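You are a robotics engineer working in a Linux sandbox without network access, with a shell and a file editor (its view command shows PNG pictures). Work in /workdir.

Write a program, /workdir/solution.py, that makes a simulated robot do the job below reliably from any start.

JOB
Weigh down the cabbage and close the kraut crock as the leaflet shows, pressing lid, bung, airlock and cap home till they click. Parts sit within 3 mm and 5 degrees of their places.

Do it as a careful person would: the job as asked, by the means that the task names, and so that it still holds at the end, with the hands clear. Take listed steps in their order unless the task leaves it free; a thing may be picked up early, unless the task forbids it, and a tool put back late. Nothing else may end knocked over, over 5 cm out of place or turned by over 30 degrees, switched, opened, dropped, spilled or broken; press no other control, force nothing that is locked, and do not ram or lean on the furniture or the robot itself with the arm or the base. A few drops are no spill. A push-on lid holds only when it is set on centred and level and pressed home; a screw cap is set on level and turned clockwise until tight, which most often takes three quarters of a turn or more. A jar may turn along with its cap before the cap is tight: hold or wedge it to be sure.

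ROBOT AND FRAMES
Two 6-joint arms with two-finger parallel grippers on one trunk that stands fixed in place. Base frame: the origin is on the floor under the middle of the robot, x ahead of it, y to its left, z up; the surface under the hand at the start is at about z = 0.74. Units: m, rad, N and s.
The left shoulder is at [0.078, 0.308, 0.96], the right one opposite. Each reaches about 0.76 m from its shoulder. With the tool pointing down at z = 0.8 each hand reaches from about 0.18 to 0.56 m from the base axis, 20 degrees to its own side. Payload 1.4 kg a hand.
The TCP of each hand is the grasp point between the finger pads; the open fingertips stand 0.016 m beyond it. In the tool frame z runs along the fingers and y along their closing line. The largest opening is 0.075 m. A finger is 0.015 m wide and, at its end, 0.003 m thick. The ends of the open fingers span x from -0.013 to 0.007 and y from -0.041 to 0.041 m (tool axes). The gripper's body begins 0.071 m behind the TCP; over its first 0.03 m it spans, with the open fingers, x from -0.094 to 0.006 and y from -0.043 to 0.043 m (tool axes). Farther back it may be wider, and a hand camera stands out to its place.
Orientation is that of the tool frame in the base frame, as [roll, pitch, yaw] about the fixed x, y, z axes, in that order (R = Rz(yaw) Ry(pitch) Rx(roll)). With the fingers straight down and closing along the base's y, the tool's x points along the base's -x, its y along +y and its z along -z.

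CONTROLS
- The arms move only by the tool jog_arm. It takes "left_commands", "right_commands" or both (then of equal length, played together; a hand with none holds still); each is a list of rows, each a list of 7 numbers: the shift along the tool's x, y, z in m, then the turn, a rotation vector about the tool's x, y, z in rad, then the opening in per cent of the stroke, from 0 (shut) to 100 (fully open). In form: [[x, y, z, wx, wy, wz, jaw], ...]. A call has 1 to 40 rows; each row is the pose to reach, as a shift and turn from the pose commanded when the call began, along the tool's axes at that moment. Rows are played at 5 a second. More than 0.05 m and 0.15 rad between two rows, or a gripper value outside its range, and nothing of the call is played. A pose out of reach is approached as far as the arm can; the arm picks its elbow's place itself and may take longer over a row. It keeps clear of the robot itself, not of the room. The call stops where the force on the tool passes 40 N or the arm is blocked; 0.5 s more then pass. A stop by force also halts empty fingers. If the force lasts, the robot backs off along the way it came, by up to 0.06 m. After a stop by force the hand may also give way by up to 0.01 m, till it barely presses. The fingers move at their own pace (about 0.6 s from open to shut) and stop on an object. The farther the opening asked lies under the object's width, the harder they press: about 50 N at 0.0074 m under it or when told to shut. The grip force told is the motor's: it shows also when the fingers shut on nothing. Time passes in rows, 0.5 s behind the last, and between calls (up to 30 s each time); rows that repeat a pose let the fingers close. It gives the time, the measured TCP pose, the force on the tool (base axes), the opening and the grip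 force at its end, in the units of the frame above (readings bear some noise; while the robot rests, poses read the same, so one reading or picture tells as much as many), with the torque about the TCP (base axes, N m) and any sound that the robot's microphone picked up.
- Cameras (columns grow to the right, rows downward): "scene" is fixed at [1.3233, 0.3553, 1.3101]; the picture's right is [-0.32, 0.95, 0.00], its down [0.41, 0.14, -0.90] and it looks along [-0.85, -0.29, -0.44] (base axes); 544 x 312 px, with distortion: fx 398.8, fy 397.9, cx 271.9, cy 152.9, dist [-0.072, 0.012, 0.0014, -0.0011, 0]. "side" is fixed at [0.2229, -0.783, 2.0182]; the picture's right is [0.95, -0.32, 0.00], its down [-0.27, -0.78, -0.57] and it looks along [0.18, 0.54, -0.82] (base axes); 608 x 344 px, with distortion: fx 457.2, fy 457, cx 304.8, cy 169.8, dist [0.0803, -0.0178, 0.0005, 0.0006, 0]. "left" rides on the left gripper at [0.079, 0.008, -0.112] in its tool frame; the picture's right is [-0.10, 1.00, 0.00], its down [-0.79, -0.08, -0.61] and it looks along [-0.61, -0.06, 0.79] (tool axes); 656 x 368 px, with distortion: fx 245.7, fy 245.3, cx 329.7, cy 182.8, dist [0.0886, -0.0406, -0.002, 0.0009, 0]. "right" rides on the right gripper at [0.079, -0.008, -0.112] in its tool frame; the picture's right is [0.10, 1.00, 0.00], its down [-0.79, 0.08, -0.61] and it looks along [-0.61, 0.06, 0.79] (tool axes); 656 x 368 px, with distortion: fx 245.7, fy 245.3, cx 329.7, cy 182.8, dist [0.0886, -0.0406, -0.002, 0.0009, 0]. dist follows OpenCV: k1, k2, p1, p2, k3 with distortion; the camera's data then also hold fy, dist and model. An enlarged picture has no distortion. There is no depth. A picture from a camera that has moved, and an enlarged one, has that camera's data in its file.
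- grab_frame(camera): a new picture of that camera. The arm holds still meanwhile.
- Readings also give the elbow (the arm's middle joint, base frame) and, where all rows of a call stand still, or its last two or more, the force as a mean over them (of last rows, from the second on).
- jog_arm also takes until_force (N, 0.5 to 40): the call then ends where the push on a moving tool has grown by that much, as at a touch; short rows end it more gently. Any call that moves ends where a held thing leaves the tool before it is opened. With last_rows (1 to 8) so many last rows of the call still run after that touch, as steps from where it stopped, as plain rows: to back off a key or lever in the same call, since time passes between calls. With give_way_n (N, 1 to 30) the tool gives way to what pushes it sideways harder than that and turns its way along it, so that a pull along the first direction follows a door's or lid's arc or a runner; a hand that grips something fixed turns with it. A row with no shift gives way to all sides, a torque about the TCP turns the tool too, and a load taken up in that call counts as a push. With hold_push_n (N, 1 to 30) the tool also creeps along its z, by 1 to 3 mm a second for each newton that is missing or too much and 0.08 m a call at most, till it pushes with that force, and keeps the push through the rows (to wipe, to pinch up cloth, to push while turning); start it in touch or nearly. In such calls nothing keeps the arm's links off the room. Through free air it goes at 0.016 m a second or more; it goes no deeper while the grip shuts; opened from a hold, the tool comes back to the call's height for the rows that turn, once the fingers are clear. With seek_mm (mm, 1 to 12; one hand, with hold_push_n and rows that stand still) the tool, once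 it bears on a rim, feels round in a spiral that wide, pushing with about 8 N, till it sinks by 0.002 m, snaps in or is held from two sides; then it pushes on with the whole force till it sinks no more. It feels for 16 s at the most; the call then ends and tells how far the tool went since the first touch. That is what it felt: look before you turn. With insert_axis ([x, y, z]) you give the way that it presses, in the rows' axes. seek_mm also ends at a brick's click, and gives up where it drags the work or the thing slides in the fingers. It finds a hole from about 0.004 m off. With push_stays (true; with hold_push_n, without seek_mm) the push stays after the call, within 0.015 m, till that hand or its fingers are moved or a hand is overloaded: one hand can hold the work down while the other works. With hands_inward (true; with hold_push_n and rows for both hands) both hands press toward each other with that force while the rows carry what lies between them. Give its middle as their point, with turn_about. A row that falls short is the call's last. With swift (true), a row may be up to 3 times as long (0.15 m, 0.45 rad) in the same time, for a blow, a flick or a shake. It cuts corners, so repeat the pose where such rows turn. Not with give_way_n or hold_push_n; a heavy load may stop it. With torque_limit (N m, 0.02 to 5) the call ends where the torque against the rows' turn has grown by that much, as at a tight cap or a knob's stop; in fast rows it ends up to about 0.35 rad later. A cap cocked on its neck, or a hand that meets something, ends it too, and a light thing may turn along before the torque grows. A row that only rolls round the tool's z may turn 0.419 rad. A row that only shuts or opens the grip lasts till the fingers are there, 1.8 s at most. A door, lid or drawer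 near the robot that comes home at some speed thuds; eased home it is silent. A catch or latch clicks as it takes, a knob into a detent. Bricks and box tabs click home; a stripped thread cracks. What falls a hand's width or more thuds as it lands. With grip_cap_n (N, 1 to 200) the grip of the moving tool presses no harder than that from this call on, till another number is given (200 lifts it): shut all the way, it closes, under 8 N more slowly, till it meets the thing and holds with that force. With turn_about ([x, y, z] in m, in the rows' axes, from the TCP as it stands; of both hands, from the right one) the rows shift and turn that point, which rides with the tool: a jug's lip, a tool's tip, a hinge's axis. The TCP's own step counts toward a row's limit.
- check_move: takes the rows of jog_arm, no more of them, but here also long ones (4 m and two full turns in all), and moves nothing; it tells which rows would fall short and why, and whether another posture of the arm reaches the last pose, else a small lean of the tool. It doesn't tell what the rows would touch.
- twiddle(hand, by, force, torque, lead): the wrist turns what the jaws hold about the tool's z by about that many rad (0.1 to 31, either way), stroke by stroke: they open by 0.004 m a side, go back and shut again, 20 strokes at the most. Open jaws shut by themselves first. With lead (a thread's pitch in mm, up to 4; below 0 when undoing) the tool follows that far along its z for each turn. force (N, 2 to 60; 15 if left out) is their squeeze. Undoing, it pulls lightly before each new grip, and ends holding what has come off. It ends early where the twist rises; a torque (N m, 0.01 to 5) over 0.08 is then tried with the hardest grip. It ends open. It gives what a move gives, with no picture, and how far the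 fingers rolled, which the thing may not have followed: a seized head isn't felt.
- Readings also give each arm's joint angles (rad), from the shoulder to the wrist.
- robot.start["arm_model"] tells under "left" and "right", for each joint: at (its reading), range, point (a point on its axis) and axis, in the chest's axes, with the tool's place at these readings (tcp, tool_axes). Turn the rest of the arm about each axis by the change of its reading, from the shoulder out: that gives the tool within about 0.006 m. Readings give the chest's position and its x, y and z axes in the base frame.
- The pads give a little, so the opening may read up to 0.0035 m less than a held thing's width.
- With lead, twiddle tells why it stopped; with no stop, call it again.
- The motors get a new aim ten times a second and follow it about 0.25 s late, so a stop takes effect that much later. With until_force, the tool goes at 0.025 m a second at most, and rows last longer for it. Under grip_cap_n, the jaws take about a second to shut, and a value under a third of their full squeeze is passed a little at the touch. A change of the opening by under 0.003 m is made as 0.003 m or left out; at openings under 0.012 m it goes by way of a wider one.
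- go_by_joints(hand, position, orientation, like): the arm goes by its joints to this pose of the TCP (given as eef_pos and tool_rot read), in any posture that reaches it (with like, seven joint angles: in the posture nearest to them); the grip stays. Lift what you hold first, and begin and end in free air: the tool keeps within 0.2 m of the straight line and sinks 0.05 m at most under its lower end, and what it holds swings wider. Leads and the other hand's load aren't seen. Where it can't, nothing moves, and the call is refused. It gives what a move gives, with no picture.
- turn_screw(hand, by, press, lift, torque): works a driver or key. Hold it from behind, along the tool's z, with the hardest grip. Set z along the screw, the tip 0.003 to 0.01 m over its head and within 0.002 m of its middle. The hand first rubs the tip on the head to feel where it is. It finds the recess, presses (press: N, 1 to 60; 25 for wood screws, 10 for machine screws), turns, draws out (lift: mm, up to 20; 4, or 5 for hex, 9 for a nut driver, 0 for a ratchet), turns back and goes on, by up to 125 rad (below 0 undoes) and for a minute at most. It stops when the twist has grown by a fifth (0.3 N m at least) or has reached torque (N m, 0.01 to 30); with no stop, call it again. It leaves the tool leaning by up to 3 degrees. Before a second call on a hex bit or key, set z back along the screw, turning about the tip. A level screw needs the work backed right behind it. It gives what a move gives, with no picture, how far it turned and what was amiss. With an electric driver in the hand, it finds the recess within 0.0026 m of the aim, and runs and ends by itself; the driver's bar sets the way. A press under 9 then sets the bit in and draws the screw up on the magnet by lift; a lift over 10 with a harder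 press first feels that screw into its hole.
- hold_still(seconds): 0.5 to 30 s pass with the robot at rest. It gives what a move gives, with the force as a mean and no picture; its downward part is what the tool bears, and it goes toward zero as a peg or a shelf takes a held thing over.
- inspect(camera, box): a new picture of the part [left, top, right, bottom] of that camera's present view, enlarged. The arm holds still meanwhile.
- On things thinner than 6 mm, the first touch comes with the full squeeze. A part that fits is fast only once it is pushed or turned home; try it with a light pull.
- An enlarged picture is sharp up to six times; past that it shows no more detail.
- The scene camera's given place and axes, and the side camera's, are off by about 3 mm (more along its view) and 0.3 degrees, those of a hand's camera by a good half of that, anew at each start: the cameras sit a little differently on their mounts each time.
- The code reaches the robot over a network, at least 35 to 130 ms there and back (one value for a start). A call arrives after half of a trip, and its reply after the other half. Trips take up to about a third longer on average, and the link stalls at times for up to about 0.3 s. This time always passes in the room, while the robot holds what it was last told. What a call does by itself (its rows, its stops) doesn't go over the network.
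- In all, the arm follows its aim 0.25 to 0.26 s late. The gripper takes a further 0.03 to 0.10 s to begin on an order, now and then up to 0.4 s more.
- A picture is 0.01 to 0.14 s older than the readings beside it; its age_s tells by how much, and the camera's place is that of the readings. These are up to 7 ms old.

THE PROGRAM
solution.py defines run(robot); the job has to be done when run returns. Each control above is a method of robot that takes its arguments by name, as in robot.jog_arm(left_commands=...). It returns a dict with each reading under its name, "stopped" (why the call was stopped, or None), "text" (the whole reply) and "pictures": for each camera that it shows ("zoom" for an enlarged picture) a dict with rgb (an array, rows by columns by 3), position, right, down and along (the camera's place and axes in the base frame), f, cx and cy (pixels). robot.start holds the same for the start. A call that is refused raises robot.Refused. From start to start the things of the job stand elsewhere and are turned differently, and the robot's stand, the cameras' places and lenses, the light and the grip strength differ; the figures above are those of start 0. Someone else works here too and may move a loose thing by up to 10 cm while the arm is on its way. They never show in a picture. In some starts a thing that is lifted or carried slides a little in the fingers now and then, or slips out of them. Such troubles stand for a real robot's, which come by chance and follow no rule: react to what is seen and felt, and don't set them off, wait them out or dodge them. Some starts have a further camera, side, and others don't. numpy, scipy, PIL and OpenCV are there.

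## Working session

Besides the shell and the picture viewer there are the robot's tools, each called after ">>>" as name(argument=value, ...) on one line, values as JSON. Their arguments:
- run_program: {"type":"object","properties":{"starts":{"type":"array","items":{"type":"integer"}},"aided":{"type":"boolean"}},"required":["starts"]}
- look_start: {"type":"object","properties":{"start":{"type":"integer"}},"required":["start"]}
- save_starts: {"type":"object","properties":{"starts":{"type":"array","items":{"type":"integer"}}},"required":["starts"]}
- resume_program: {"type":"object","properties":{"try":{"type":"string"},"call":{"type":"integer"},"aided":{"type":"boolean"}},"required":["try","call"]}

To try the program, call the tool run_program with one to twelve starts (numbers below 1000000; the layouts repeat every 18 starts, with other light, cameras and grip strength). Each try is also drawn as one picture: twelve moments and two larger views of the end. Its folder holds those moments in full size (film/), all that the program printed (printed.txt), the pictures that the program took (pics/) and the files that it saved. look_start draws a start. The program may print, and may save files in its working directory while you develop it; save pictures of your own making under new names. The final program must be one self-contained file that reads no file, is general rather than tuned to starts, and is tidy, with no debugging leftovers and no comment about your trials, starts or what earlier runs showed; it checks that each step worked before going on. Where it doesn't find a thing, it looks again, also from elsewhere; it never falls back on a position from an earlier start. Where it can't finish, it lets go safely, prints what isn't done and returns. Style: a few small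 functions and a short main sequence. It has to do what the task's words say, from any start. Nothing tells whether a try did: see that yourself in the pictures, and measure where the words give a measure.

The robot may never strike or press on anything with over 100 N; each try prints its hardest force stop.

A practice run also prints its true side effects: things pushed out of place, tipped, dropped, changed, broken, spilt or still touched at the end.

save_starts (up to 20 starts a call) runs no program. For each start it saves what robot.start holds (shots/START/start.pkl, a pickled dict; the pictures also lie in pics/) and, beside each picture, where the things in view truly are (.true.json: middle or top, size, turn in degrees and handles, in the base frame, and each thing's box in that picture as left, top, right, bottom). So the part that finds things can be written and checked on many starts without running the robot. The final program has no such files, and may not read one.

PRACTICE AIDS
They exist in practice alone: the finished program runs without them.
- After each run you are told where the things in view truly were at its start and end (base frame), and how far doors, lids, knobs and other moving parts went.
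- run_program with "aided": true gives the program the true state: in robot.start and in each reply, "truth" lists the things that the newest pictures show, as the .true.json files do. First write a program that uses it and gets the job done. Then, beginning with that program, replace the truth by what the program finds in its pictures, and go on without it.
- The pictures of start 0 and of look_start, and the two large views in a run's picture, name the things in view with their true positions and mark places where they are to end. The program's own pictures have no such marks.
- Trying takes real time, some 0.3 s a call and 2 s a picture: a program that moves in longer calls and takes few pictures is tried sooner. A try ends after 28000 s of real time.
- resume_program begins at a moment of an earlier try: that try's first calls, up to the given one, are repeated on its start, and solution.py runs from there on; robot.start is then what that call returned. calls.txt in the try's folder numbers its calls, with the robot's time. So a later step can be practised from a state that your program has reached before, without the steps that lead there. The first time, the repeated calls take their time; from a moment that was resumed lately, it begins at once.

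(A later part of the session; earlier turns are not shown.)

```bash
cd /workdir && OMP_NUM_THREADS=1 python3 tmp/l1.py 038 | cut -c1-10,44-; for d in runs/038*; do echo "$d $(grep -E 'placed|TROUBLE' $d/log.txt | sed -E 's/^\[[0-9]+\] (placed )?//; s/\] \[.*/]/; s/TROUBLE.*/!/; s/ +/ /g' | tr '\n' ' ')"; done | cut -c1-420
```

```text
tart20005  bung [-0.2 -0.1] cupfoot [-0.1 -0.1] cuptop [-0.1 -0.1] bell [ 0.9  0.4]
tart20016  bung [-0.2  0.3] cupfoot [-0.1  0.4] cuptop [-0.0  0.5] bell [ 0.2  1.1]
tart20019  bung [ 0.0  0.0] cupfoot [ 0.2 -0.1] cuptop [ 0.4 -0.1] bell [ 0.9  0.1]
None
tart20030  bung [-0.1 -0.2] cupfoot [ 0.0  0.2] cuptop [ 0.0  0.0] bell [ 1.2 -0.0]
tart20032  bung [-0.1  0.1] cupfoot [ 0.1  0.1] cuptop [ 0.0  0.2] bell [-1.1  0.2]
tart20033  bung [-0.0  0.1] cupfoot [ 0.0  0.1] cuptop [-0.0  0.3] bell [ 0.7 -0.4]
8_start73  bung [ 0.1  0.1] cupfoot [ 0.1  0.1] cuptop [ 0.5  0.3] bell [ 1.8  0.2]
runs/038_start20005 plate [-0.3 1.2 -0. ] plate [ 0.1 -0.3 -0. ] stone [ 0.4 -0.1 -0.1] stone [ 0.1 -0.4 -0. ] stone [ 0.3 -0.3 -0. ] bell [ 0.8 -0.1 0.1] 
runs/038_start20016 plate [ 0.7 -0.1 0. ] ! plate [-0.9 -0.7 -0. ] stone [-1.2 1. -0. ] stone [ 0.3 -0.2 -0. ] stone [ 1.3 -0.6 -0. ] stone [ 0.1 1.2 -0. ] stone [ 1.9 0.4 -0. ] stone [-0.1 1.1 0. ] stone [ 0.1 0.5 -0. ] stone [-0.2 1.2 -0. ] bell [0.7 0.5 0.1] 
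runs/038_start20019 plate [ 2.2 -0.1 0. ] plate [ 1.2 -0. 0. ] stone [-1. -0. -0.] stone [1.3 0.4 0. ] stone [ 0.9 -0.1 -0. ] stone [1.2 0.5 0. ] bell [ 0.7 -0.4 0.1] 
runs/038_start20022 plate [-0.5 -1.6 -0. ] ! ! ! ! ! ! ! 
runs/038_start20030 plate [ 1.3 -0.6 -0. ] plate [-0.2 0.3 -0. ] stone [-0.9 0.7 -0. ] stone [ 0.2 -0.2 0. ] stone [ 0.3 1.8 -0. ] stone [ 0.4 0.5 -0.1] stone [-0.1 1. -0. ] stone [1.4 1. 0. ] stone [-0.6 -0.5 -0. ] ! bell [1. 0.4 0.1] 
runs/038_start20032 plate [ 0.4 -1.4 -0. ] ! plate [ 0.2 -0.8 -0. ] ! stone [ 0.3 1.1 -0.1] stone [ 0.7 1.2 -0. ] stone [ 0.2 0.7 -0. ] stone [-0.2 -1. -0. ] stone [-0.4 0.9 0. ] bell [-0.8 0.8 0.1] 
runs/038_start20033 plate [-0.6 0.6 -0. ] plate [-0.5 0.4 -0. ] stone [-1.5 0.5 -0. ] ! stone [-0.7 0.4 -0. ] stone [-2.4 -0.9 0. ] stone [-0.8 0.7 -0. ] stone [-2.5 -1.7 0. ] stone [-1.8 4.1 -0. ] stone [-1.4 1. -0. ] stone [-2.4 -1.2 -0. ] stone [-1.1 -1.4 -0. ] stone [-1.5 3.7 -0. ] stone [-1. 0.8 -0. ] stone [-1. -1. -0.] bell [ 0.3 -0.7 0.1] 
runs/038_start73 plate [1.2 0.5 0. ] plate [ 0.1 0.2 -0. ] stone [-1.2 1.6 -0. ] stone [ 0. -0.3 -0. ] stone [ 2.5 0.8 -0. ] stone [ 1.1 -0.5 0. ] stone [ 1.4 0.7 -0. ] stone [ 0.1 -0.5 -0. ] bell [ 1.5 -0.9 0. ] 
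```

```bash
cd /workdir && ls && wc -l dev/*.py && cat dev/job.py
```

```text
build.py
dev
dev_bak3
dev_bak4
dev_bak5
dev_bak6
final_a.py
final_b.py
pics
runs
shots
solution.py
start0
tmp
  170 dev/arm.py
  165 dev/calib.py
   16 dev/dbg.py
   48 dev/devlog.py
   41 dev/find.py
  284 dev/geo.py
  316 dev/job.py
   53 dev/kin.py
   77 dev/parts.py
   65 dev/plan.py
   17 dev/truth.py
 1252 total
from calib import *
from plan import *


# ---------------------------------------------------------------- taking

def squeezed(arm, part):
    """The part's shape, narrowed if the fingers squash it."""
    scale = min((arm.gap + 1.5 * MM) / (part.width * MM), 1) if arm.load and part.radius < 30 else 1
    return part.shape.at(np.diag([1, scale, 1, 1]))


def sight(arm, part, guess, doubt, reach):
    """Measure a part's pose with the hand's camera. Give the pose and the view."""
    view = arm.look(around(guess, part.radius + reach / MM, -reach / MM, part.top + reach / MM))
    view.blockers += [other.solid for other in arm.others(part)]
    T, quality = measure(squeezed(arm, part), guess, view, doubt, reach)
    show(view, squeezed(arm, part).at(T), name=part.name, T=T, hand=arm.pose, gap=arm.gap)
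    log('sight', part.name, (T - guess)[:3, 3] / MM, turn_of(T @ inv(guess)) / DEG, quality, off_colour(part, T, view))
    if rating(part, T, quality, view) < 0.35:
        raise Trouble(f'the {part.name} is not where it should be')
    return T, view


def pick_up(part, hold):
    """Look at the part closely, grip it and lift it."""
    arm, views = hold.arm, []
    part.pose = hold.place
    arm.jaw = min(100, (hold.width + 0.024) / 0.075 * 100)
    rise = (part.top - part.tips + 12) * MM
    for back in (0.07, 0):
        above = raised(part.pose @ hold.grip, rise) @ pose((0, 0, -back))
        arm.travel(above) if back else arm.follow([above])
        T, view = sight(arm, part, part.pose, spread(8, 2, 0.5, 5), 0.012)
        views.append(view)
        T, _ = refine(part.shape, T, views, part.pose, spread(8, 2, 0.5, 5))
        part.pose = upright(T) if part.handle else pose(T[:3, 3], part.pose[:3, :3])
    arm.follow([raised(part.pose @ hold.grip, rise)])
    arm.settle(part.pose @ hold.grip)
    arm.set_jaw(0, grip_cap_n=45 if part.radius > 30 else 28)
    log('grip', part.name, arm.gap / MM, (arm.pose - part.pose @ hold.grip)[:3, 3] / MM)
    if not 0.7 * hold.width < arm.gap < hold.width + 0.003:
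        raise Trouble(f'the {part.name} was not gripped')
    arm.load, arm.grip = part, inv(part.pose) @ arm.pose
    if on_table(part.pose):
        part.origin = part.pose
    arm.follow([raised(arm.pose, 0.05)], step=0.015)
    arm.grip = inv(sight(arm, part, arm.held, spread(2, 2, 3), 0.006)[0]) @ arm.pose


def lower(arm, place):
    """Lower the held part toward the place in short stages. If something bears it up, give the height left."""
    lag = 0
    for height in np.arange((arm.held - place)[2, 3] - 0.003, 0.001, -0.004):
        arm.follow([raised(place, height) @ arm.grip], step=0.01, onward=lag > 0.0015)
        lag = (arm.held - place)[2, 3] - height
        log(' lower', height / MM, (arm.held - raised(place, height))[:3, 3] / MM)
        if lag > 0.0045:
            return height + lag
    return 0


def let_go(arm):
    """Open the fingers and draw them off the part."""
    part = arm.load
    part.pose = raised(upright(arm.held), -part.fall * MM * (not on_table(arm.held)))
    arm.set_jaw(arm.gap + 0.009)
    arm.load = None
    if part.pose[2, 3] < TABLE + 0.14:
        arm.follow([arm.within_reach(raised(arm.pose, 0.06))], step=0.015)
    else:
        arm.follow([raised(arm.pose, 0.004), raised(arm.pose, 0.01) @ pose((0, 0, -0.06))], step=0.015)


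def set_aside(arm, place):
    """Stand the held part on a place on the table."""
    arm.travel(raised(place, 0.03) @ arm.grip)
    lower(arm, raised(place, -0.006))
    arm.follow([arm.pose], onward=True)
    let_go(arm)


# ---------------------------------------------------------------- fitting

def relate(cameras, part, guess):
    """Measure the part against its socket in each camera's picture. Give the part's pose.

    The crock and all that is in it are moved to where the first camera sees the socket at the part's level,
    or farther down for a part that is to fall, since the socket may lean."""
    arm, crock, views = cameras[0], cameras[0].kit[0], []
    level = (guess - crock.pose)[2, 3] - 1.5 * part.fall * MM
    socket, corners = part.socket.at(pose(-level * UP)), part.socket.edges[:, 0] / MM
    corners = corners[(norm(corners[:, :2], axis=1) < part.radius + 25) & (corners[:, 2] > part.mouth - 75)]
    for camera in cameras:
        outline = around(guess, part.radius + 10, -5, part.top + 5)
        view = camera.look(np.vstack([outline, carry(crock.pose, corners * MM)]))
        if camera is not arm:
            view.blockers += [(fingers(arm.gap) + BODY).at(arm.pose)]
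        past, expected = copy(view), raised(crock.pose, level)
        past.blockers = view.blockers + [part.shape.at(guess)]
        found, quality = measure(socket, expected, past, spread(8, 3, 1), 0.015)
        show(view, socket.at(found))
        log(' socket', camera.side, (found - expected)[:3, 3] / MM, turn_of(found @ inv(expected)) / DEG, quality)
        if quality < 0.3:
            continue
        if camera is arm:
            move_stack(arm.kit, (found - expected)[:3, 3])
            guess = guess if arm.load else part.pose
        else:
            view.T = pose((expected - found)[:3, 3]) @ view.T
        view.blockers += [other.solid for other in arm.others(part) if other.fitted]
        views.append(view)
    if not views:
        raise Trouble('the crock is not where it was')
    doubt = spread(3, 3 if arm.load else 0.2, 3)   # a part that lies has a known height
    T, _ = measure(squeezed(arm, part), guess, views[0], doubt, 0.006)
    T, quality = refine(squeezed(arm, part), T, views, guess, doubt)
    for view in views: show(view, squeezed(arm, part).at(T), name=part.name, T=T, hand=arm.pose, gap=arm.gap, crock=crock.pose)  #dev
    log(' part', (T - guess)[:3, 3] / MM, turn_of(T @ inv(guess)) / DEG, quality)
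    if arm.load and level < 0.14:                  # the crock's wall may hide too much of it
        shown = views[0].shows(carry(T, part.shape.edges[:, 0])).mean()
        return T if quality >= 0.3 and shown > 0.08 else guess
    if quality < 0.3:
        raise Trouble(f'the {part.name} is not where it should be')
    return T


def align(cameras, part, goal, within):
    """Bring the held part to within so many mm of the goal, which is given in the crock's frame."""
    arm, crock = cameras[0], cameras[0].kit[0]
    for step in range(10):
        arm.grip = inv(relate(cameras, part, arm.held)) @ arm.pose
        miss = inv(crock.pose @ goal) @ arm.held
        log(' miss', miss[:3, 3] / MM, turn_of(miss) / DEG)
        shift, turn = miss[:3, 3] / MM * (1, 1, 0.5), turn_of(miss) / DEG * (1, 1, bool(part.handle))
        if max(norm(shift) / within, norm(turn)) < 1 + 0.3 * max(step - 4, 0):
            return
        aim = crock.pose @ goal @ arm.grip
        if arm.margin(aim) < 0 or clearance(carry(aim, hand_points(arm.gap)), arm.others(part)) < -0.002:
            raise Trouble(f'the {part.name} has shifted in the fingers')
        arm.settle(aim, within)
    raise Trouble(f'the {part.name} could not be lined up')


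def lay_in(arm, part, goal):
    """Lower the plate or a stone into the crock. A stone keeps toward the wall till it is beside the other."""
    crock = arm.kit[0]
    aside, goal = (goal @ pose((0, outward * MM * bool(part.handle), 0)) for outward in (2.2, 0.3))
    for above, below, within in ((0.056, 0.023, 1.6), (0.023, 0.002, 1.2)):
        for _ in range(3):
            align([arm], part, raised(aside, above), within)
            if not lower(arm, raised(crock.pose @ aside, below)):
                break
        else:
            raise Trouble(f'the {part.name} caught on something')
    align([arm], part, raised(goal, 0.002), 1.0)


def plug_in(cameras, part, goal):
    """Line the held part up over its socket, lower it, and press it home if it has to click."""
    arm, crock = cameras[0], cameras[0].kit[0]
    depth = (part.mouth - part.seat - part.fall) * MM
    for attempt in range(4):
        align(cameras, part, raised(goal, depth + 0.004), 1.0)
        checkpoint('aligned ' + part.name)
        place, arm.clicked = crock.pose @ goal, False
        left = lower(arm, place)
        if part.clicks and left < depth - 0.002:
            arm.follow([place @ arm.grip], onward=True)
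            log(' seat', (arm.held - place)[:3, 3] / MM)
            arm.press(32 + 3 * min(attempt, 1))
            if arm.clicked:
                return
        elif not part.clicks and left < 0.01:
            return align(cameras, part, raised(goal, 0.002), 1.0)
        arm.follow([raised(place, depth + 0.011) @ arm.grip], step=0.01)
    raise Trouble(f'the {part.name} did not go home')


def sits_right(cameras, part, place):
    """Tell whether a loose part is seen at its place, which is given in the crock's frame."""
    crock = cameras[0].kit[0]
    part.pose = crock.pose @ place
    part.pose = relate(cameras, part, part.pose)
    miss = inv(crock.pose @ place) @ part.pose
    log('placed', part.name, miss[:3, 3] / MM, turn_of(miss) / DEG)
    shift, turn = miss[:3, 3] / MM * (1, 1, 0.5), turn_of(miss) / DEG * (1, 1, bool(part.handle))
    if part.fall and norm(shift) < 6 and norm(turn) < 5:
        if norm(shift) > 3:
            print(f'The {part.name} is in, but {norm(shift):.1f} mm off centre, and too deep to be gripped again.')
        return True
    return norm(shift) < 1.8 + 0.15 * part.tries and norm(turn) < 2.8


def stones_beside(kit, part):
    """For a stone, the other stone if that lies in the crock."""
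    return [other for other in kit if part.handle and other.handle and other is not part and not on_table(other.pose)]


def places_for(kit, part):
    """The poses at which the part may be let go. The stones' straight edges run along the crock's label."""
    place = raised(kit[0].pose, (part.seat + part.fall) * MM)
    places = [place, place @ spin(2, np.pi)] if part.handle else [place]
    return [T for T in places if all(T[:3, 0] @ other.pose[:3, 0] < 0 for other in stones_beside(kit, part))]


def fit(arm, other, part, goal):
    """Put the held part in, let go of it, and see that it is right. Above the crock, the other hand watches."""
    crock, place, cameras = arm.kit[0], raised(goal, -part.fall * MM), [arm]
    arm.travel(raised(crock.pose @ place, (part.mouth - part.seat + 8) * MM) @ arm.grip)
    point = carry(crock.pose, (0.13 if part.seat < 150 else part.mouth * MM) * UP)
    if part.seat < 150:
        lay_in(arm, part, goal)
        let_go(arm)
        arm.face(point, arm.bearing_to(point), 65 * DEG, 0.22)
    else:
        if other.face(point, arm.bearing_to(point) - np.sign(other.base[1]) * 85 * DEG, 25 * DEG, 0.28):
            cameras.append(other)
        plug_in(cameras, part, goal)
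        part.fitted = part.clicks
        let_go(arm)
    for laid, home in [(part, place)] + [(stone, spin(2, np.pi) @ place) for stone in stones_beside(arm.kit, part)]:
        laid.fitted = laid.clicks or sits_right(cameras, laid, home)
        if laid.fitted:
            laid.pose = crock.pose @ home
    checkpoint('fitted ' + part.name)


def withdraw(arm, keep=False):
    """Put back what the hand still holds, unless it is to keep it, and take it clear."""
    if not arm.holds():
        arm.load = None
        arm.set_jaw(arm.gap + 0.012)
    if arm.clearance(arm.pose) < 0.03:
        arm.follow([arm.within_reach(raised(arm.pose, 0.04))], step=0.015)
    if arm.load and not keep:
        set_aside(arm, arm.load.origin)
    arm.park()


def recover(arms, part):
    """Draw back, and find the crock and the loose parts anew. The cup can't stand by itself, so it stays held."""
    checkpoint('recovering')
    for arm in sorted(arms, key=Arm.holds):
        withdraw(arm, keep=part.name == 'cup')
    track_crock(arms)
    if not any(arm.load for arm in arms):
        survey(arms, [part for part in arms[0].kit if part.pose is None or not part.fitted and on_table(part.pose)])


def assemble(arms):
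    """Bring each part to its place, by way of the table if it needs a new grip. After a mishap, try again."""
    kit, mishap = arms[0].kit, False
    while part := next((part for part in kit if not part.fitted), None):
        part.tries += 1
        if part.tries > 8:
            raise Trouble(f'the {part.name} would not go to its place')
        try:
            if mishap:
                recover(arms, part)
            mishap = False
            if not any(arm.load for arm in arms):
                take, put = plan(arms, part, places_for(kit, part))
                arm, other = sorted(arms, key=lambda arm: arm is not take.arm)
                goal = inv(kit[0].pose) @ put.place
                other.park()
                pick_up(part, take)
                checkpoint('holding ' + part.name)
            if on_table(put.place):
                set_aside(arm, put.place)
            else:
                fit(arm, other, part, goal)
        except Trouble as trouble:
            print(f'Looking again, as {trouble}.')
            log('TROUBLE', trouble)
            mishap = True


# ---------------------------------------------------------------- the job

def get_bearings(arms):
    """Find the crock, learn the arms' errors on it, and find its label and the parts."""
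    kit, crock = arms[0].kit, arms[0].kit[0]
    crock.pose, view = find_crock(arms)
    views = [view]
    for arm in arms:
        arm.errors = np.zeros(9)
        find_fingers(arm)
    for arm, other in (arms, arms[::-1]):
        other.park()
        views += calibrate(arm, crock)
    arms[1].park()
    crock.pose = crock.pose @ spin(2, label_yaw(crock, views))
    survey(arms, kit[1:])
    checkpoint('surveyed')


def run(robot):
    kit = make_kit()
    arms = [Arm(robot, side, kit) for side in ('left', 'right')]
    watch(arms)
    try:
        try:
            get_bearings(arms)
        except Trouble as trouble:
            print(f'Looking again, as {trouble}.')
            get_bearings(arms)
        assemble(arms)
        print('The crock is weighed down and closed.')
    except (Trouble, robot.Refused) as trouble:
        print(f'Stopped, as {trouble}. Not fitted:', ', '.join(part.name for part in kit if not part.fitted))
    for arm in sorted(arms, key=Arm.holds):
        try:
            withdraw(arm)
        except (Trouble, robot.Refused) as trouble:
            print(f'The {arm.side} hand is not clear, as {trouble}.')
```

```bash
cd /workdir && cat dev/geo.py dev/parts.py
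```

```text
from copy import copy
from dataclasses import dataclass, replace
from functools import lru_cache
from itertools import product

import cv2
import numpy as np
from numpy.linalg import inv, norm
from scipy.optimize import least_squares
from scipy.spatial.transform import Rotation

MM, DEG = 1e-3, np.pi / 180
UP = np.array([0.0, 0.0, 1.0])
TABLE, TRAY = 0.74, 0.744


# ---------------------------------------------------------------- poses

def pose(position=(0, 0, 0), turn=np.eye(3)):
    """Make a 4x4 pose from a position and a rotation matrix or vector."""
    T = np.eye(4)
    T[:3, :3] = turn if np.ndim(turn) == 2 else Rotation.from_rotvec(turn).as_matrix()
    T[:3, 3] = position
    return T


def spin(axis, angle, position=(0, 0, 0)):
    """Make a pose that is turned about the x, y or z axis (0, 1, 2)."""
    T = pose(position)
    i, j = (axis + 1) % 3, (axis + 2) % 3
    T[i, i] = T[j, j] = np.cos(angle)
    T[j, i], T[i, j] = np.sin(angle), -np.sin(angle)
    return T


def carry(T, points):
    return np.asarray(points) @ T[:3, :3].T + T[:3, 3]


def raised(T, height):
    return pose(height * UP) @ T


def between(A, B, step, turn):
    """Give poses from A to B, without A, that are at most a step (m) and a turn (rad) apart."""
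    shift, axis = (B - A)[:3, 3], turn_of(inv(A) @ B)
    count = int(max(norm(shift) / step, norm(axis) / turn)) + 1
    return [pose(shift * k / count) @ A @ pose(turn=axis * k / count) for k in range(1, count + 1)]


def turn_of(T):
    return Rotation.from_matrix(T[:3, :3]).as_rotvec()


def bearing(v):
    return np.arctan2(v[1], v[0])


def upright(T):
    return spin(2, bearing(T[:3, 0]), T[:3, 3])


def apart(A, B):
    """The level distance between two poses."""
    return norm((A - B)[:2, 3])


def on_table(T):
    return T[2, 3] < TABLE + 0.05


def toward(angle, length=1.0):
    return length * np.array([np.cos(angle), np.sin(angle), 0])


def unit(v):
    return v / (norm(v, axis=-1, keepdims=True) + 1e-12)


# ---------------------------------------------------------------- shapes

class Shape:
    """A solid as triangles, and as edges with the normals of the two faces that meet there."""

    def __init__(self, triangles, edges):
        self.triangles, self.edges = triangles, edges

    def __add__(self, other):
        return Shape(np.vstack([self.triangles, other.triangles]), np.vstack([self.edges, other.edges]))

    def at(self, T):
        ends, normals = self.edges[:, :2], self.edges[:, 2:]
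        return Shape(carry(T, self.triangles), np.hstack([carry(T, ends), normals @ T[:3, :3].T]))


def loft(rings, clear=False):
    """Skin anticlockwise rings of points (mm), listed from the underside round to the top."""
    a = np.array(rings, float) * MM
    b = np.roll(a, -1, 1)
    normal = unit(np.cross(b[1:] - a[:-1], a[1:] - b[:-1]))
    triangles = np.vstack([np.stack([a[:-1], b[:-1], b[1:]], 2), np.stack([a[:-1], b[1:], a[1:]], 2)])
    edges = np.vstack([np.stack([a[1:-1], b[1:-1], normal[:-1], normal[1:]], 2),
                       np.stack([a[:-1], a[1:], np.roll(normal, 1, 1), normal], 2)])
    return Shape(triangles.reshape(-1, 3, 3)[:0 if clear else None], edges.reshape(-1, 4, 3))


def arc(radius, first, last, count):
    angle = np.linspace(first, last, count) * DEG
    return radius * np.c_[np.cos(angle), np.sin(angle)]


def around(T, radius, low, high):
    """Points on an upright cylinder (mm) round a pose."""
    ring = arc(radius, 0, 315, 8)
    return carry(T, np.vstack([np.c_[ring, np.full(8, z)] for z in (low, high)]) * MM)


def box(x0, x1, y0, y1):
    return [(x0, y0), (x1, y0), (x1, y1), (x0, y1)]


def lathe(*profile, clear=False):
    """A round body from (radius, height) pairs in mm."""
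    return loft([np.c_[arc(r, 0, 354, 60), np.full(60, z)] for r, z in profile], clear)


def prism(*levels):
    """A body with flat ends from (outline, height) pairs in mm."""
    rings = [np.c_[outline, np.full(len(outline), z)] for outline, z in levels]
    return loft([0 * rings[0] + rings[0].mean(0), *rings, 0 * rings[-1] + rings[-1].mean(0)])


def fingers(gap):
    """Both fingers in the tool's frame."""
    finger = prism((box(-59, 8, 2, 22), -57.6), (box(-33, 8, 0, 6), -14.6), (box(-5.5, 8, 0, 2.3), 13.4))
    other = Shape(finger.triangles[:, ::-1] * [1, -1, 1], finger.edges * [1, -1, 1])
    return finger.at(pose((0, gap / 2, 0))) + other.at(pose((0, -gap / 2, 0)))


# ---------------------------------------------------------------- seeing

class View:
    """A picture with its camera's pose, and the things that are known to stand in the way."""

    def __init__(self, picture, blockers=()):
        axes = np.c_[picture['right'], picture['down'], picture['along']]
        self.T = pose(picture['position'], Rotation.from_matrix(axes).as_matrix())
        self.f, self.centre = picture['f'], np.array([picture['cx'], picture['cy']]) - 0.5
        self.rgb, self.size = picture['rgb'], np.array(picture['rgb'].shape[1::-1])
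        self.blockers = list(blockers)
        self.smooth = cv2.GaussianBlur(self.rgb.astype(np.float32), (0, 0), 0.7) + 20
        tone = np.log(self.smooth)
        self.tint = tone[..., ::2] - tone[..., 1:2]
        dy, dx = np.gradient(tone, axis=(0, 1))
        tensor = np.dstack([(dx * dx - dy * dy).sum(2), (2 * dx * dy).sum(2), (dx * dx + dy * dy).sum(2)])
        tensor = cv2.GaussianBlur(tensor, (0, 0), 1.2)
        self.grain = cv2.GaussianBlur(tensor[..., :2] / (tensor[..., 2:] + 0.03 ** 2), (0, 0), 1)

    def project(self, points):
        return self.centre + self.f * carry(inv(self.T), points)[..., :2] / self.depth(points)[..., None]

    def depth(self, points):
        return np.maximum((points - self.T[:3, 3]) @ self.T[:3, 2], MM)

    def normals(self, points, directions):
        return unit(self.project(points + 1e-4 * directions) - self.project(points))[:, ::-1] * [1, -1]

    def shows(self, points, *shapes):
        """Tell which points lie in the picture and behind neither a blocker nor one of the shapes."""
        pixels = self.project(points)
        seen = np.all((pixels > 2) & (pixels < self.size - 3), -1)
        for shape in (*shapes, *self.blockers):
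            seen[seen] = ~hidden(points[seen], self.T[:3, 3], shape.triangles)
        return seen


def sample(image, pixels):
    if not len(pixels):
        return np.zeros((*pixels.shape[:-1], image.shape[2]))
    flat = pixels.reshape(len(pixels), -1, 2).astype(np.float32)
    values = cv2.remap(image, flat, None, cv2.INTER_LINEAR, borderMode=cv2.BORDER_REPLICATE)
    return values.reshape(*pixels.shape[:-1], -1)


def hidden(points, eye, triangles):
    """Tell which points lie behind one of the triangles."""
    a, b, c = (triangles - eye).transpose(1, 0, 2)
    volume = np.sum(a * np.cross(c, b), 1)
    a, b, c, volume = (x[volume > 1e-13] for x in (a, b, c, volume))
    rays = points - eye - 0.7 * MM * unit(points - eye)
    u, v, w = rays @ np.cross(b, a).T, rays @ np.cross(c, b).T, rays @ np.cross(a, c).T
    return np.any((u >= 0) & (v >= 0) & (w >= 0) & (u + v + w > volume), 1)


def contour(shape, view, count=500):
    """Give points, their normals in the picture and weights along the shape's visible edges."""
    start, end, left, right = shape.edges.transpose(1, 0, 2)
    facing = [np.sum(n * (view.T[:3, 3] - start), 1) > 0 for n in (left, right)]
    outline = facing[0] != facing[1]
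    keep = outline | (np.sum(left * right, 1) < 0.85) & (facing[0] | (len(shape.triangles) < len(start) / 2))
    start, step, weight = start[keep], (end - start)[keep], np.where(outline, 1.0, 0.5)[keep]
    ends = [np.clip(view.project(p), -50, view.size + 50) for p in (start, start + step)]
    marks = np.r_[0, np.cumsum(norm(ends[1] - ends[0], axis=1))]
    where = np.interp(np.arange(0.5, marks[-1], max(marks[-1] / count, 2)), marks, np.arange(len(marks)))
    i = where.astype(int)
    points = start[i] + (where - i)[:, None] * step[i]
    seen = view.shows(points, shape)
    return points[seen], view.normals(points[seen], unit(step[i][seen])), weight[i][seen]


def agreement(view, pixels, normals, weights):
    """Score sets of pixels by how well the picture has edges there that run the right way."""
    doubled = np.c_[normals[:, 0] ** 2 - normals[:, 1] ** 2, 2 * normals[:, 0] * normals[:, 1]]
    inside = np.all((pixels > 0) & (pixels < view.size), -1)
    return (np.sum(sample(view.grain, pixels) * doubled, -1) * inside) @ weights / weights.sum()


def edges_near(view, pixels, normals, reach):
    """Give the offset (px) and the clearness (0 to 1) of the picture's edges along each normal."""
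    across, along = np.arange(-reach - 2, reach + 3), np.array([-3, -1, 1, 3])
    colour = sample(view.smooth, pixels[:, None, None] + across[:, None, None] * normals[:, None, None]
                    + along[:, None] * normals[:, None, None, ::-1] * [1, -1])
    colour /= colour.mean((1, 2), keepdims=True)
    slope = norm((colour[:, 2:] - colour[:, :-2]).mean(2), axis=-1)
    strength = np.maximum(slope - norm(colour[:, 1:-1, 3] - colour[:, 1:-1, 0], axis=-1) / 3, 0)
    before, here, after = slope[:, :-2], slope[:, 1:-1], slope[:, 2:]
    peak = (here > before) & (here >= after)
    offset = across[2:-2] + 0.5 * peak * (after - before) / np.maximum(2 * here - before - after, 1e-6)
    return offset, peak * strength[:, 1:-1] ** 2 / (strength[:, 1:-1] ** 2 + 0.05 ** 2)


def edge_terms(shape, T, view, width):
    """Give, for points on the shape's edges, how they move with its pose, and the picture's edges near them."""
    points, normals, weights = contour(shape.at(T), view)
    pixels = view.project(points)
    slope = np.c_[view.f * normals, -np.sum(normals * (pixels - view.centre), 1)] @ view.T[:3, :3].T
    J = np.c_[slope, np.cross(points - T[:3, 3], slope)] / view.depth(points)[:, None]
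    return J, weights, *edges_near(view, pixels, normals, int(2.5 * width) + 2)


def refine(shape, T, views, guess, spread):
    """Move the pose till the shape's edges lie on those in the views. Give it, and the share of edges that match.

    The pose is drawn toward the guess by the spread: m along and rad about the base's axes."""
    quality = 0.0
    for width in (7, 5, 3.5, 2.5, 1.7, 1.2):
        J, weights, offset, clear = map(np.concatenate, zip(*[edge_terms(shape, T, view, width) for view in views]))
        if len(J) < 15:
            return T, 0.0
        moved, step = np.r_[(T - guess)[:3, 3], turn_of(T @ inv(guess))], np.zeros(6)
        for _ in range(10):
            vote = clear * np.exp(-0.5 * ((offset - (J @ step)[:, None]) / width) ** 2)
            total = vote.sum(1) + 1e-9
            w = weights * total / (total + 0.3) / (8 * width ** 2)
            step = np.linalg.solve(J.T @ (w[:, None] * J) + np.diag(spread ** -2),
                                   J.T @ (w * (vote * offset).sum(1) / total) - moved / spread ** 2)
        T = pose(T[:3, 3] + step[:3], pose(turn=step[3:])[:3, :3] @ T[:3, :3])
        quality = np.average(vote.max(1), weights=weights)
    return T, quality


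def spread(level, height, tilt, yaw=None):
    """How far a pose may lie from its guess, given in mm and degrees."""
    return np.array([level * MM, level * MM, height * MM, tilt * DEG, tilt * DEG, (yaw or tilt) * DEG])


def grid(reach, count):
    return np.dstack(np.meshgrid(*[np.linspace(-reach, reach, count)] * 2)).reshape(-1, 2)


def measure(shape, guess, view, spread, reach):
    """Slide the shape over the picture by up to reach (m) and refine the likeliest places. Give the best."""
    points, normals, weights = contour(shape.at(guess), view, 250)
    if len(points) < 15:
        return guess, 0.0
    scale = view.f / np.median(view.depth(points))
    shifts = grid(reach, min(int(reach * scale / 1.5) + 2, 70))
    score = agreement(view, view.project(points) + scale * shifts[:, None], normals, weights)
    fits = []
    for _ in range(3):
        best = shifts[np.argmax(score)]
        fits.append(refine(shape, pose(view.T[:3, :2] @ best) @ guess, [view], guess, spread))
        score[norm(shifts - best, axis=1) * scale < 7] = -1
    return max(fits, key=lambda fit: fit[1])
from geo import *


# ---------------------------------------------------------------- the kit

@dataclass(eq=False)
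class Part:
    """One part of the kit. Measures are in mm, from the middle of the part's foot."""
    name: str
    shape: Shape
    tint: tuple           # log(red / green) and log(blue / green)
    columns: list         # inner radius, outer radius and height of the room that it takes
    width: float = 0      # between the fingers
    tips: float = 0       # height of the fingertips when it is gripped
    mouth: float = 0      # height in the crock at which it starts to enter its place
    seat: float = 0       # height in the crock at which it is home
    socket: Shape = None  # what it is lined up with, in the crock's frame
    clicks: bool = False
    handle: float = 0     # how far to the side of its middle it is gripped
    pose: object = None
    origin: object = None  # where it last stood on the table
    fitted: bool = False
    tries: int = 0

    @property
    def radius(self):
        return self.columns[0][1]

    @property
    def top(self):
        return self.shape.edges[:, 0, 2].max() / MM

    @property
    def fall(self):
        """How far above its seat the fingers have to let go, if its place is too narrow for them."""
        return max(self.mouth + 3 - self.tips - self.seat, 0) if self.name == 'bell' else 0

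    @property
    def solid(self):
        return self.shape.at(self.pose)


def make_kit():
    """The crock and its parts, in the leaflet's order."""
    half_moon = np.vstack([arc(61, 1.9, 178.1, 31), arc(12, 170.4, 9.6, 7)])
    stone = (prism((half_moon, 0), (half_moon, 18))
             + prism((box(-20, 20, 27.5, 39.5), 18), (box(-20, 20, 27.5, 39.5), 32), (box(-18, 18, 29.5, 37.5), 34)))
    crock = lathe((0, 0), (68, 0), (76, 12), (76, 158), (74, 160), (68, 160), (66, 158), (66, 105), (0, 105))
    plate = lathe((0, 0), (62, 0), (63, 1), (63, 3), (62, 4), (8, 4), (8, 34), (7, 36), (0, 36))
    lid = lathe((0, 0), (65, 0), (65, 9), (78, 9), (78, 14), (76, 16), (21, 16), (21, 36), (12, 36), (12, 0))
    bung = lathe((0, 0), (10, 0), (11.5, 3), (11.5, 14), (16, 14), (16, 28), (6.2, 28), (6.2, 0))
    glass = lathe((0, 0), (3.9, 0), (5, 3), (5, 22), (18, 22), (18, 78), (16, 78), (16, 25), (5, 25), clear=True)
    cup = glass + lathe((0, 25), (5, 25), (5, 61), (4.2, 62), (0, 62))
    bell = lathe((0, 0), (11.5, 0), (11.5, 45), (10, 47), (0, 47))
    cap = lathe((0, 0), (21.5, 0), (21.5, 13.5), (20.3, 15.5), (0, 15.5))
    boss, hole = lid.at(pose(0.151 * UP)), bung.at(pose(0.173 * UP))
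    airlock = hole + glass.at(pose(0.179 * UP))
    return [Part('crock', crock, (0.35, -0.42), [(66, 76, 160)], fitted=True),
            Part('plate', plate, (-0.33, -0.57), [(0, 63, 4), (0, 8, 36)], 16, 12, 160, 105, crock),
            Part('stone', stone, (0.11, -0.24), [(0, 61, 16)], 12, 22, 160, 109, crock, handle=33.5),
            Part('stone', stone, (0.11, -0.24), [(0, 61, 16)], 12, 22, 160, 109, crock, handle=33.5),
            Part('lid', lid, (0.02, -0.06), [(0, 78, 14), (0, 21, 36)], 42, 19, 160, 151, crock, clicks=True),
            Part('bung', bung, (0.6, -0.24), [(0, 16, 28)], 32, 17, 187, 173, boss, clicks=True),
            Part('cup', cup, (0.0, -0.1), [(0, 18, 78)], 36, 34, 201, 179, hole, clicks=True),
            Part('bell', bell, (0.1, -0.9), [(0, 11.5, 47)], 23, 35, 257, 204, airlock),
            Part('cap', cap, (-0.37, 0.2), [(0, 21.5, 15.5)], 43, 4, 257, 246, airlock, clicks=True)]


def clearance(points, parts, floor=TRAY):
    """The distance from the points to the floor or to the nearest of the parts."""
    least = points[:, 2].min() - floor
    for part in parts:
        x, y, z = carry(inv(part.pose), points).T / MM
        radius = np.hypot(x, y)
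        for inner, outer, top in part.columns:
            least = min(least, np.max([inner - radius, radius - outer, z - top], 0).min() * MM)
    return least
```

```bash
cd /workdir && cat dev/find.py dev/calib.py dev/plan.py
```

```text
from parts import *


# ---------------------------------------------------------------- finding

def off_colour(part, T, view):
    """How far the colour that the view has at this pose lies from the part's."""
    solid = part.shape.at(T)
    a, b, c = solid.triangles.transpose(1, 0, 2)
    area = np.sum(np.cross(b - a, c - a) * (view.T[:3, 3] - a), 1).clip(0).cumsum()
    points = (a + b + c)[np.searchsorted(area, np.linspace(0.01, 0.99, 60) * area[-1])] / 3
    points = points[view.shows(points, solid)]
    return norm(np.median(sample(view.tint, view.project(points)), 0) - part.tint) if len(points) else 1.0


def rating(part, T, quality, view):
    """How well a fit looks like the part, in outline and colour."""
    return quality - max(off_colour(part, T, view) - 0.25, 0)


def search(part, view, middle, reach):
    """Look for the part standing within reach (m) of the middle. Give rated poses, the best first."""
    tile, count = (0.12, 36) if part.radius > 50 else (0.06, 25)
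    offsets = np.pad(grid(tile / 2, count), [(0, 0), (0, 1)])
    centres = middle + np.pad(grid(reach, round(2 * reach / tile) + 1), [(0, 0), (0, 1)])
    guesses = []
    for centre in centres:
        if view.shows(around(pose(centre), part.radius, 0, 30)).mean() > 0.3:
            for yaw in np.arange(0, 360, 15 if part.name == 'stone' else 360) * DEG:
                points, normals, weights = contour(part.shape.at(spin(2, yaw, centre)), view, 80)
                if len(points) >= 15:
                    score = agreement(view, view.project(points + offsets[:, None]), normals, weights)
                    guesses.append((score.max(), spin(2, yaw, centre + offsets[score.argmax()])))
    fits = []
    while guesses and len(fits) < 8:
        _, guess = max(guesses, key=lambda entry: entry[0])
        guesses = [entry for entry in guesses if apart(entry[1], guess) > 0.01]
        T, quality = refine(part.shape, guess, [view], guess, spread(10, 3, 1, 10))
        in_view = view.shows(carry(T, part.shape.edges[:, 0])).mean()
        fits.append((T, rating(part, T, quality * min(in_view / 0.7, 1), view)))
    return sorted(fits, key=lambda fit: -fit[1])
from arm import *


# ---------------------------------------------------------------- getting to know the room

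def spot_crock(look, kit, middle, reach):
    """Search for the crock, with its lid if that is on, by a camera's look. Give its pose and a view, or None."""
    crock, lid = kit[0], kit[4]
    if lid.fitted:
        crock = replace(crock, shape=crock.shape + lid.shape.at(pose(lid.seat * MM * UP)))
    for T, rated in search(crock, look(around(pose(middle), reach / MM + 200, 0, 500)), middle, reach):
        if rated > 0.45:
            view = look(around(T, 110, -20, 180))
            T, quality = measure(crock.shape, upright(T), view, spread(30, 8, 0.5), 0.02)
            log('spot', T[:3, 3] / MM, rated, quality, off_colour(crock, T, view))
            if rating(crock, T, quality, view) > 0.5:
                view.T = raised(view.T, TABLE - T[2, 3])
                return pose([*T[:2, 3], TABLE]), view
    return None


def find_crock(arms):
    """Find the crock with a fixed camera, if need be with the arms drawn aside. Give its pose and a view."""
    robot = arms[0].robot
    cameras = {name: View(picture).T for name, picture in robot.start['pictures'].items()}
    for _ in range(2):
        for name in (name for name in ('scene', 'side') if name in cameras):
            found = spot_crock(lambda points: View(enlarge(robot, name, cameras[name], points)),
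                               arms[0].kit, np.array([0.45, 0, TABLE]), 0.54)
            if found:
                return found
        for arm in arms:
            arm.park()
    raise Trouble('the crock was not found')


def move_stack(kit, shift):
    for part in kit:
        if part.pose is not None and (part.fitted or not on_table(part.pose)):
            part.pose = pose(shift) @ part.pose


def track_crock(arms):
    """See with a hand's camera where the crock stands now."""
    kit, foot = arms[0].kit, arms[0].kit[0].pose[:3, 3].copy()
    for arm in sorted(arms, key=lambda arm: norm(arm.base - foot)):
        arm.face(foot + 0.1 * UP, arm.bearing_to(foot), 40 * DEG, 0.4)
        found = spot_crock(arm.look, kit, foot, 0.12)
        arm.park()
        if found:
            log('crock shift', (found[0][:3, 3] - foot) / MM)
            return move_stack(kit, (found[0][:3, 3] - foot) * (apart(found[0], kit[0].pose) > 0.012))
    raise Trouble('the crock was not found')


def find_fingers(arm):
    """Learn where the camera sits, from where it sees the open fingers."""
    view = arm.look(carry(arm.pose, fingers(arm.gap).edges[:, 0].clip((-0.03, -1, -0.02), 1)))
    view.T, view.blockers = arm.mount, []
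    T, quality = measure(fingers(arm.gap), pose(), view, spread(3, 3, 0.1), 0.006)
    log('fingers', arm.side, T[:3, 3] / MM, quality)
    if quality > 0.25:
        arm.mount = inv(T) @ arm.mount


def learn_errors(arm, sightings, crock):
    """Fit the arm's errors to pairs of a reading and the crock's pose as seen from the tool. Give the usual misfit."""
    def misfit(errors):
        seen = [inv(crock.pose) @ arm.corrected(reading, errors) @ T for reading, T in sightings]
        gaps = [np.r_[(carry(T, 0.14 * UP) - 0.14 * UP) / MM, T[:2, 2] / (0.3 * DEG)] for T in seen]
        return np.r_[np.ravel(gaps), errors / np.repeat([0.02, 0.1, 0.03], 3)]
    fit = least_squares(misfit, arm.errors, loss='soft_l1', x_scale=0.01)
    arm.errors = fit.x
    log(' misfits', abs(fit.fun[:-9]).reshape(-1, 5).max(1)) if len(sightings) == 7 else 0  #dev
    return np.median(abs(fit.fun[:-9]).reshape(-1, 5).max(1))


def calibrate(arm, crock):
    """Look at the crock from several sides and learn the arm's errors. Give the views."""
    middle, outward = carry(crock.pose, 0.11 * UP), np.sign(arm.base[1])
    sightings, views, misfit = [], [], np.inf
    for turn, dip, distance in ((0, 45, 0.35), (0, 25, 0.3), (-30, 30, 0.3), (-75, 15, 0.3), (-35, 60, 0.3),
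                                (10, 60, 0.3), (35, 35, 0.3)):
        if not arm.face(middle, arm.bearing_to(middle) + outward * turn * DEG, dip * DEG, distance):
            continue
        doubt = 60 if not sightings else 30 if len(sightings) < 4 else 15
        view = arm.look(around(crock.pose, 76 + doubt, -doubt, 160 + doubt))
        rolls = [view.T @ spin(2, roll * DEG) @ inv(view.T) for roll in ((0,) if sightings else (0, -5, 5))]
        T, quality = max((measure(crock.shape, roll @ crock.pose, view, spread(doubt, doubt, doubt / 10), doubt * MM)
                          for roll in rolls), key=lambda fit: fit[1])
        if quality < 0.65: log('crock', arm.side, (T - crock.pose)[:3, 3] / MM, T[:2, 2] / DEG, quality)  #dev
        show(view, crock.shape.at(T))
        if quality > 0.45:
            sightings.append((arm.reading, inv(arm.pose) @ T))
            views.append(view)
            misfit = learn_errors(arm, sightings, crock)
    log('errors', arm.errors[:6] / DEG, arm.errors[6:] / MM, len(sightings), misfit)
    if len(sightings) < 3 or misfit > 4:
        raise Trouble(f'the {arm.side} arm did not see the crock well')
    for view, (reading, seen) in zip(views, sightings):
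        hand = arm.corrected(reading, arm.errors)
        view.T = pose(carry(crock.pose, 0.07 * UP) - carry(hand @ seen, 0.07 * UP)) @ hand @ arm.mount
        view.blockers = [fingers(arm.gap).at(view.T @ inv(arm.mount))]
    return views


def label_yaw(crock, views):
    """Find the pale label on the crock's wall. Give the yaw of a line that runs along it."""
    angles = np.arange(360) * DEG
    outward = np.array([toward(angle) for angle in angles])
    wall = crock.pose[:3, 3] + 0.076 * outward
    paleness, weight = np.zeros(360), np.full(360, 1e-6)
    for view in views:
        rows = wall + np.array([58, 60, 75, 77, 44, 48, 87, 91])[:, None, None] * MM * UP
        blue = np.log(sample(view.smooth, view.project(rows))[..., 2])
        facing = np.sum(outward * unit(view.T[:3, 3] - rows[2]), 1).clip(0)
        seen = view.shows(rows[[0, -1]]).all(0) * np.clip(facing - 0.1, 0, 1) ** 2
        paleness += seen * np.clip((blue[:4].mean(0) - blue[4:].mean(0)) / (0.1 + 0.4 * facing), 0, 1)
        weight += seen
    evidence = (paleness - 0.5 * weight) / (weight + 0.02)
    score = sum(np.roll(evidence, shift) for shift in range(-33, 34))
    log('label', np.argmax(score) + 90, score.max())
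    import pickle; pickle.dump((crock.pose, [dict(T=v.T, f=v.f, centre=v.centre, blockers=[], info={}, jpg=cv2.imencode('.jpg', v.rgb)[1]) for v in views]), open('label.pkl', 'wb'))  #dev
    return angles[np.argmax(score)] + np.pi / 2


def handle_of(part, T):
    return pose(carry(T, (0, part.handle * MM, 0)))


def assign(sightings):
    """Give each part its best sighting that doesn't stand where another part does. Give their ratings."""
    ratings = {}
    for rated, T, part in sorted(sightings, key=lambda sighting: -sighting[0]):
        if part not in ratings and all(
                min(apart(T, other.pose), apart(handle_of(part, T), handle_of(other, other.pose)))
                > 0.8 * max(part.radius, other.radius) * MM for other in ratings):
            part.pose, ratings[part] = upright(T), rated
    return ratings


def survey(arms, missing):
    """Look over the table beside and before the crock, and again from elsewhere till the parts are surely found."""
    crock, doubtful = arms[0].kit[0], missing
    for part in missing:
        part.pose = None
    sightings = [(1, part.pose, part) for part in arms[0].kit if part.pose is not None and not part.fitted]
    for turn, dip, ahead in ((0, 50, -0.03), (30, 40, 0), (-25, 55, -0.1), (0, 45, 0.08)):
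        for offset in ((ahead, 0.28), (ahead, -0.28), (-0.12, 0)):
            point = carry(spin(2, bearing(crock.pose[:3, 3]), crock.pose[:3, 3]), (*offset, TRAY - TABLE))
            arm = min(arms, key=lambda arm: norm(arm.base - point))
            arm.face(point, arm.bearing_to(point) + np.sign(offset[1]) * turn * DEG, dip * DEG, 0.35)
            view = arm.look(around(pose(point), 230, 0, 80))
            view.blockers += [crock.solid]
            sought = {part.name: part for part in doubtful}
            fits = {name: search(part, view, point, 0.24) for name, part in sought.items()}
            sightings += [(rated, T, part) for part in missing for T, rated in fits.get(part.name, []) if rated > 0.45]
            ratings = assign(sightings)
            doubtful = [part for part in missing if ratings.get(part, 0) < 0.55]
            show(view, *[part.solid for part in arms[0].kit if part.pose is not None and not part.fitted])
            log('survey', *[f'{part.name} {ratings[part]:.2f} {part.pose[:3, 3] / MM}' for part in missing if part in ratings])
            if not doubtful:
                return
    if any(part.pose is None for part in missing):
        raise Trouble('not found: ' + ', '.join(part.name for part in missing if part.pose is None))
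from arm import *


# ---------------------------------------------------------------- planning

@dataclass
class Hold:
    """A way for an arm to hold a part that stands at a place."""
    arm: Arm
    place: np.ndarray
    grip: np.ndarray      # the tool's pose in the part's frame
    width: float
    cost: float


def grip_on(part, tilt, turn):
    """The tool's pose in the part's frame, with the part's handle between the pads."""
    height = part.tips * MM + 0.016 * np.cos(tilt) + 0.007 * np.sin(tilt)
    return aimed(turn, tilt, (0, part.handle * MM, height) - toward(turn, 0.002 + 0.004 * np.sin(tilt)))


def holds(arm, part, places, rise):
    """The best hold at one of the places for each kind of grip. The hand has to be able to rise from it."""
    best = {}
    for place, tilt, turn in product(places, range(0, 71, 5), range(0, 360, 90) if part.handle else range(-90, 91, 10)):
        if not part.handle:
            place = spin(2, arm.bearing_to(place[:3, 3]) + turn * DEG, place[:3, 3])
        kind = tilt, turn if part.handle else 0
        grip, width = grip_on(part, *np.multiply(kind, DEG)), 0.04 if kind[1] % 180 else part.width * MM
        tool = place @ grip
        margin = min(arm.margin(tool), arm.margin(raised(tool, rise)))
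        if margin > 0.08:
            others = arm.others(part) + [replace(part, pose=place)]
            room = clearance(carry(tool, hand_points(width + 0.006)), others, min(place[2, 3], TRAY))
            hides_socket = place[2, 3] > TABLE + 0.14 and tilt < 40
            cost = (tilt / 60 + abs(arm.joints(tool)[4]) + 0.2 / (margin - 0.05) + 0.004 / max(room, 0.5 * MM)
                    + (width > part.width * MM) + 2.5 * hides_socket)
            if room > 0 and cost < getattr(best.get(kind), 'cost', np.inf):
                best[kind] = Hold(arm, place, grip, width, cost)
    return best


def cheapest(takes, puts):
    """The best pair of holds with the same grip, and its cost."""
    return min(((takes[k].cost + puts[k].cost, takes[k], puts[k]) for k in takes if k in puts),
               key=lambda move: move[0], default=(np.inf, None, None))


def plan(arms, part, goals):
    """Give the holds for taking the part and for putting it at a goal, or else on the table for a new grip."""
    takes = [holds(arm, part, [part.pose], 0.05) for arm in arms]
    puts = [holds(arm, part, goals, (part.mouth - part.seat - part.fall + 6) * MM) for arm in arms]
    moves = list(map(cheapest, takes, puts))
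    if min(move[0] for move in moves) > 8 and part.name != 'cup':
        crock = arms[0].kit[0].pose[:3, 3]
        for yaw in np.arange(0, 360, 20 if part.handle else 360) * DEG:
            spot = spin(2, yaw, crock - toward(bearing(crock), 0.2)) @ pose((0, -part.handle * MM, 0))
            rests = [holds(arm, part, [spot], 0.05) for arm in arms]
            onward = min(move[0] for move in map(cheapest, rests, puts))
            moves += [(cost + onward, take, put) for cost, take, put in map(cheapest, takes, rests)]
    cost, take, put = min(moves, key=lambda move: move[0])
    if cost == np.inf:
        raise Trouble(f'no arm can bring the {part.name} to its place')
    log('plan', part.name, take.arm.side, np.arccos(-take.grip[2, 2]) / DEG, take.width, cost, put.place[:3, 3] / MM)
    return take, put
```

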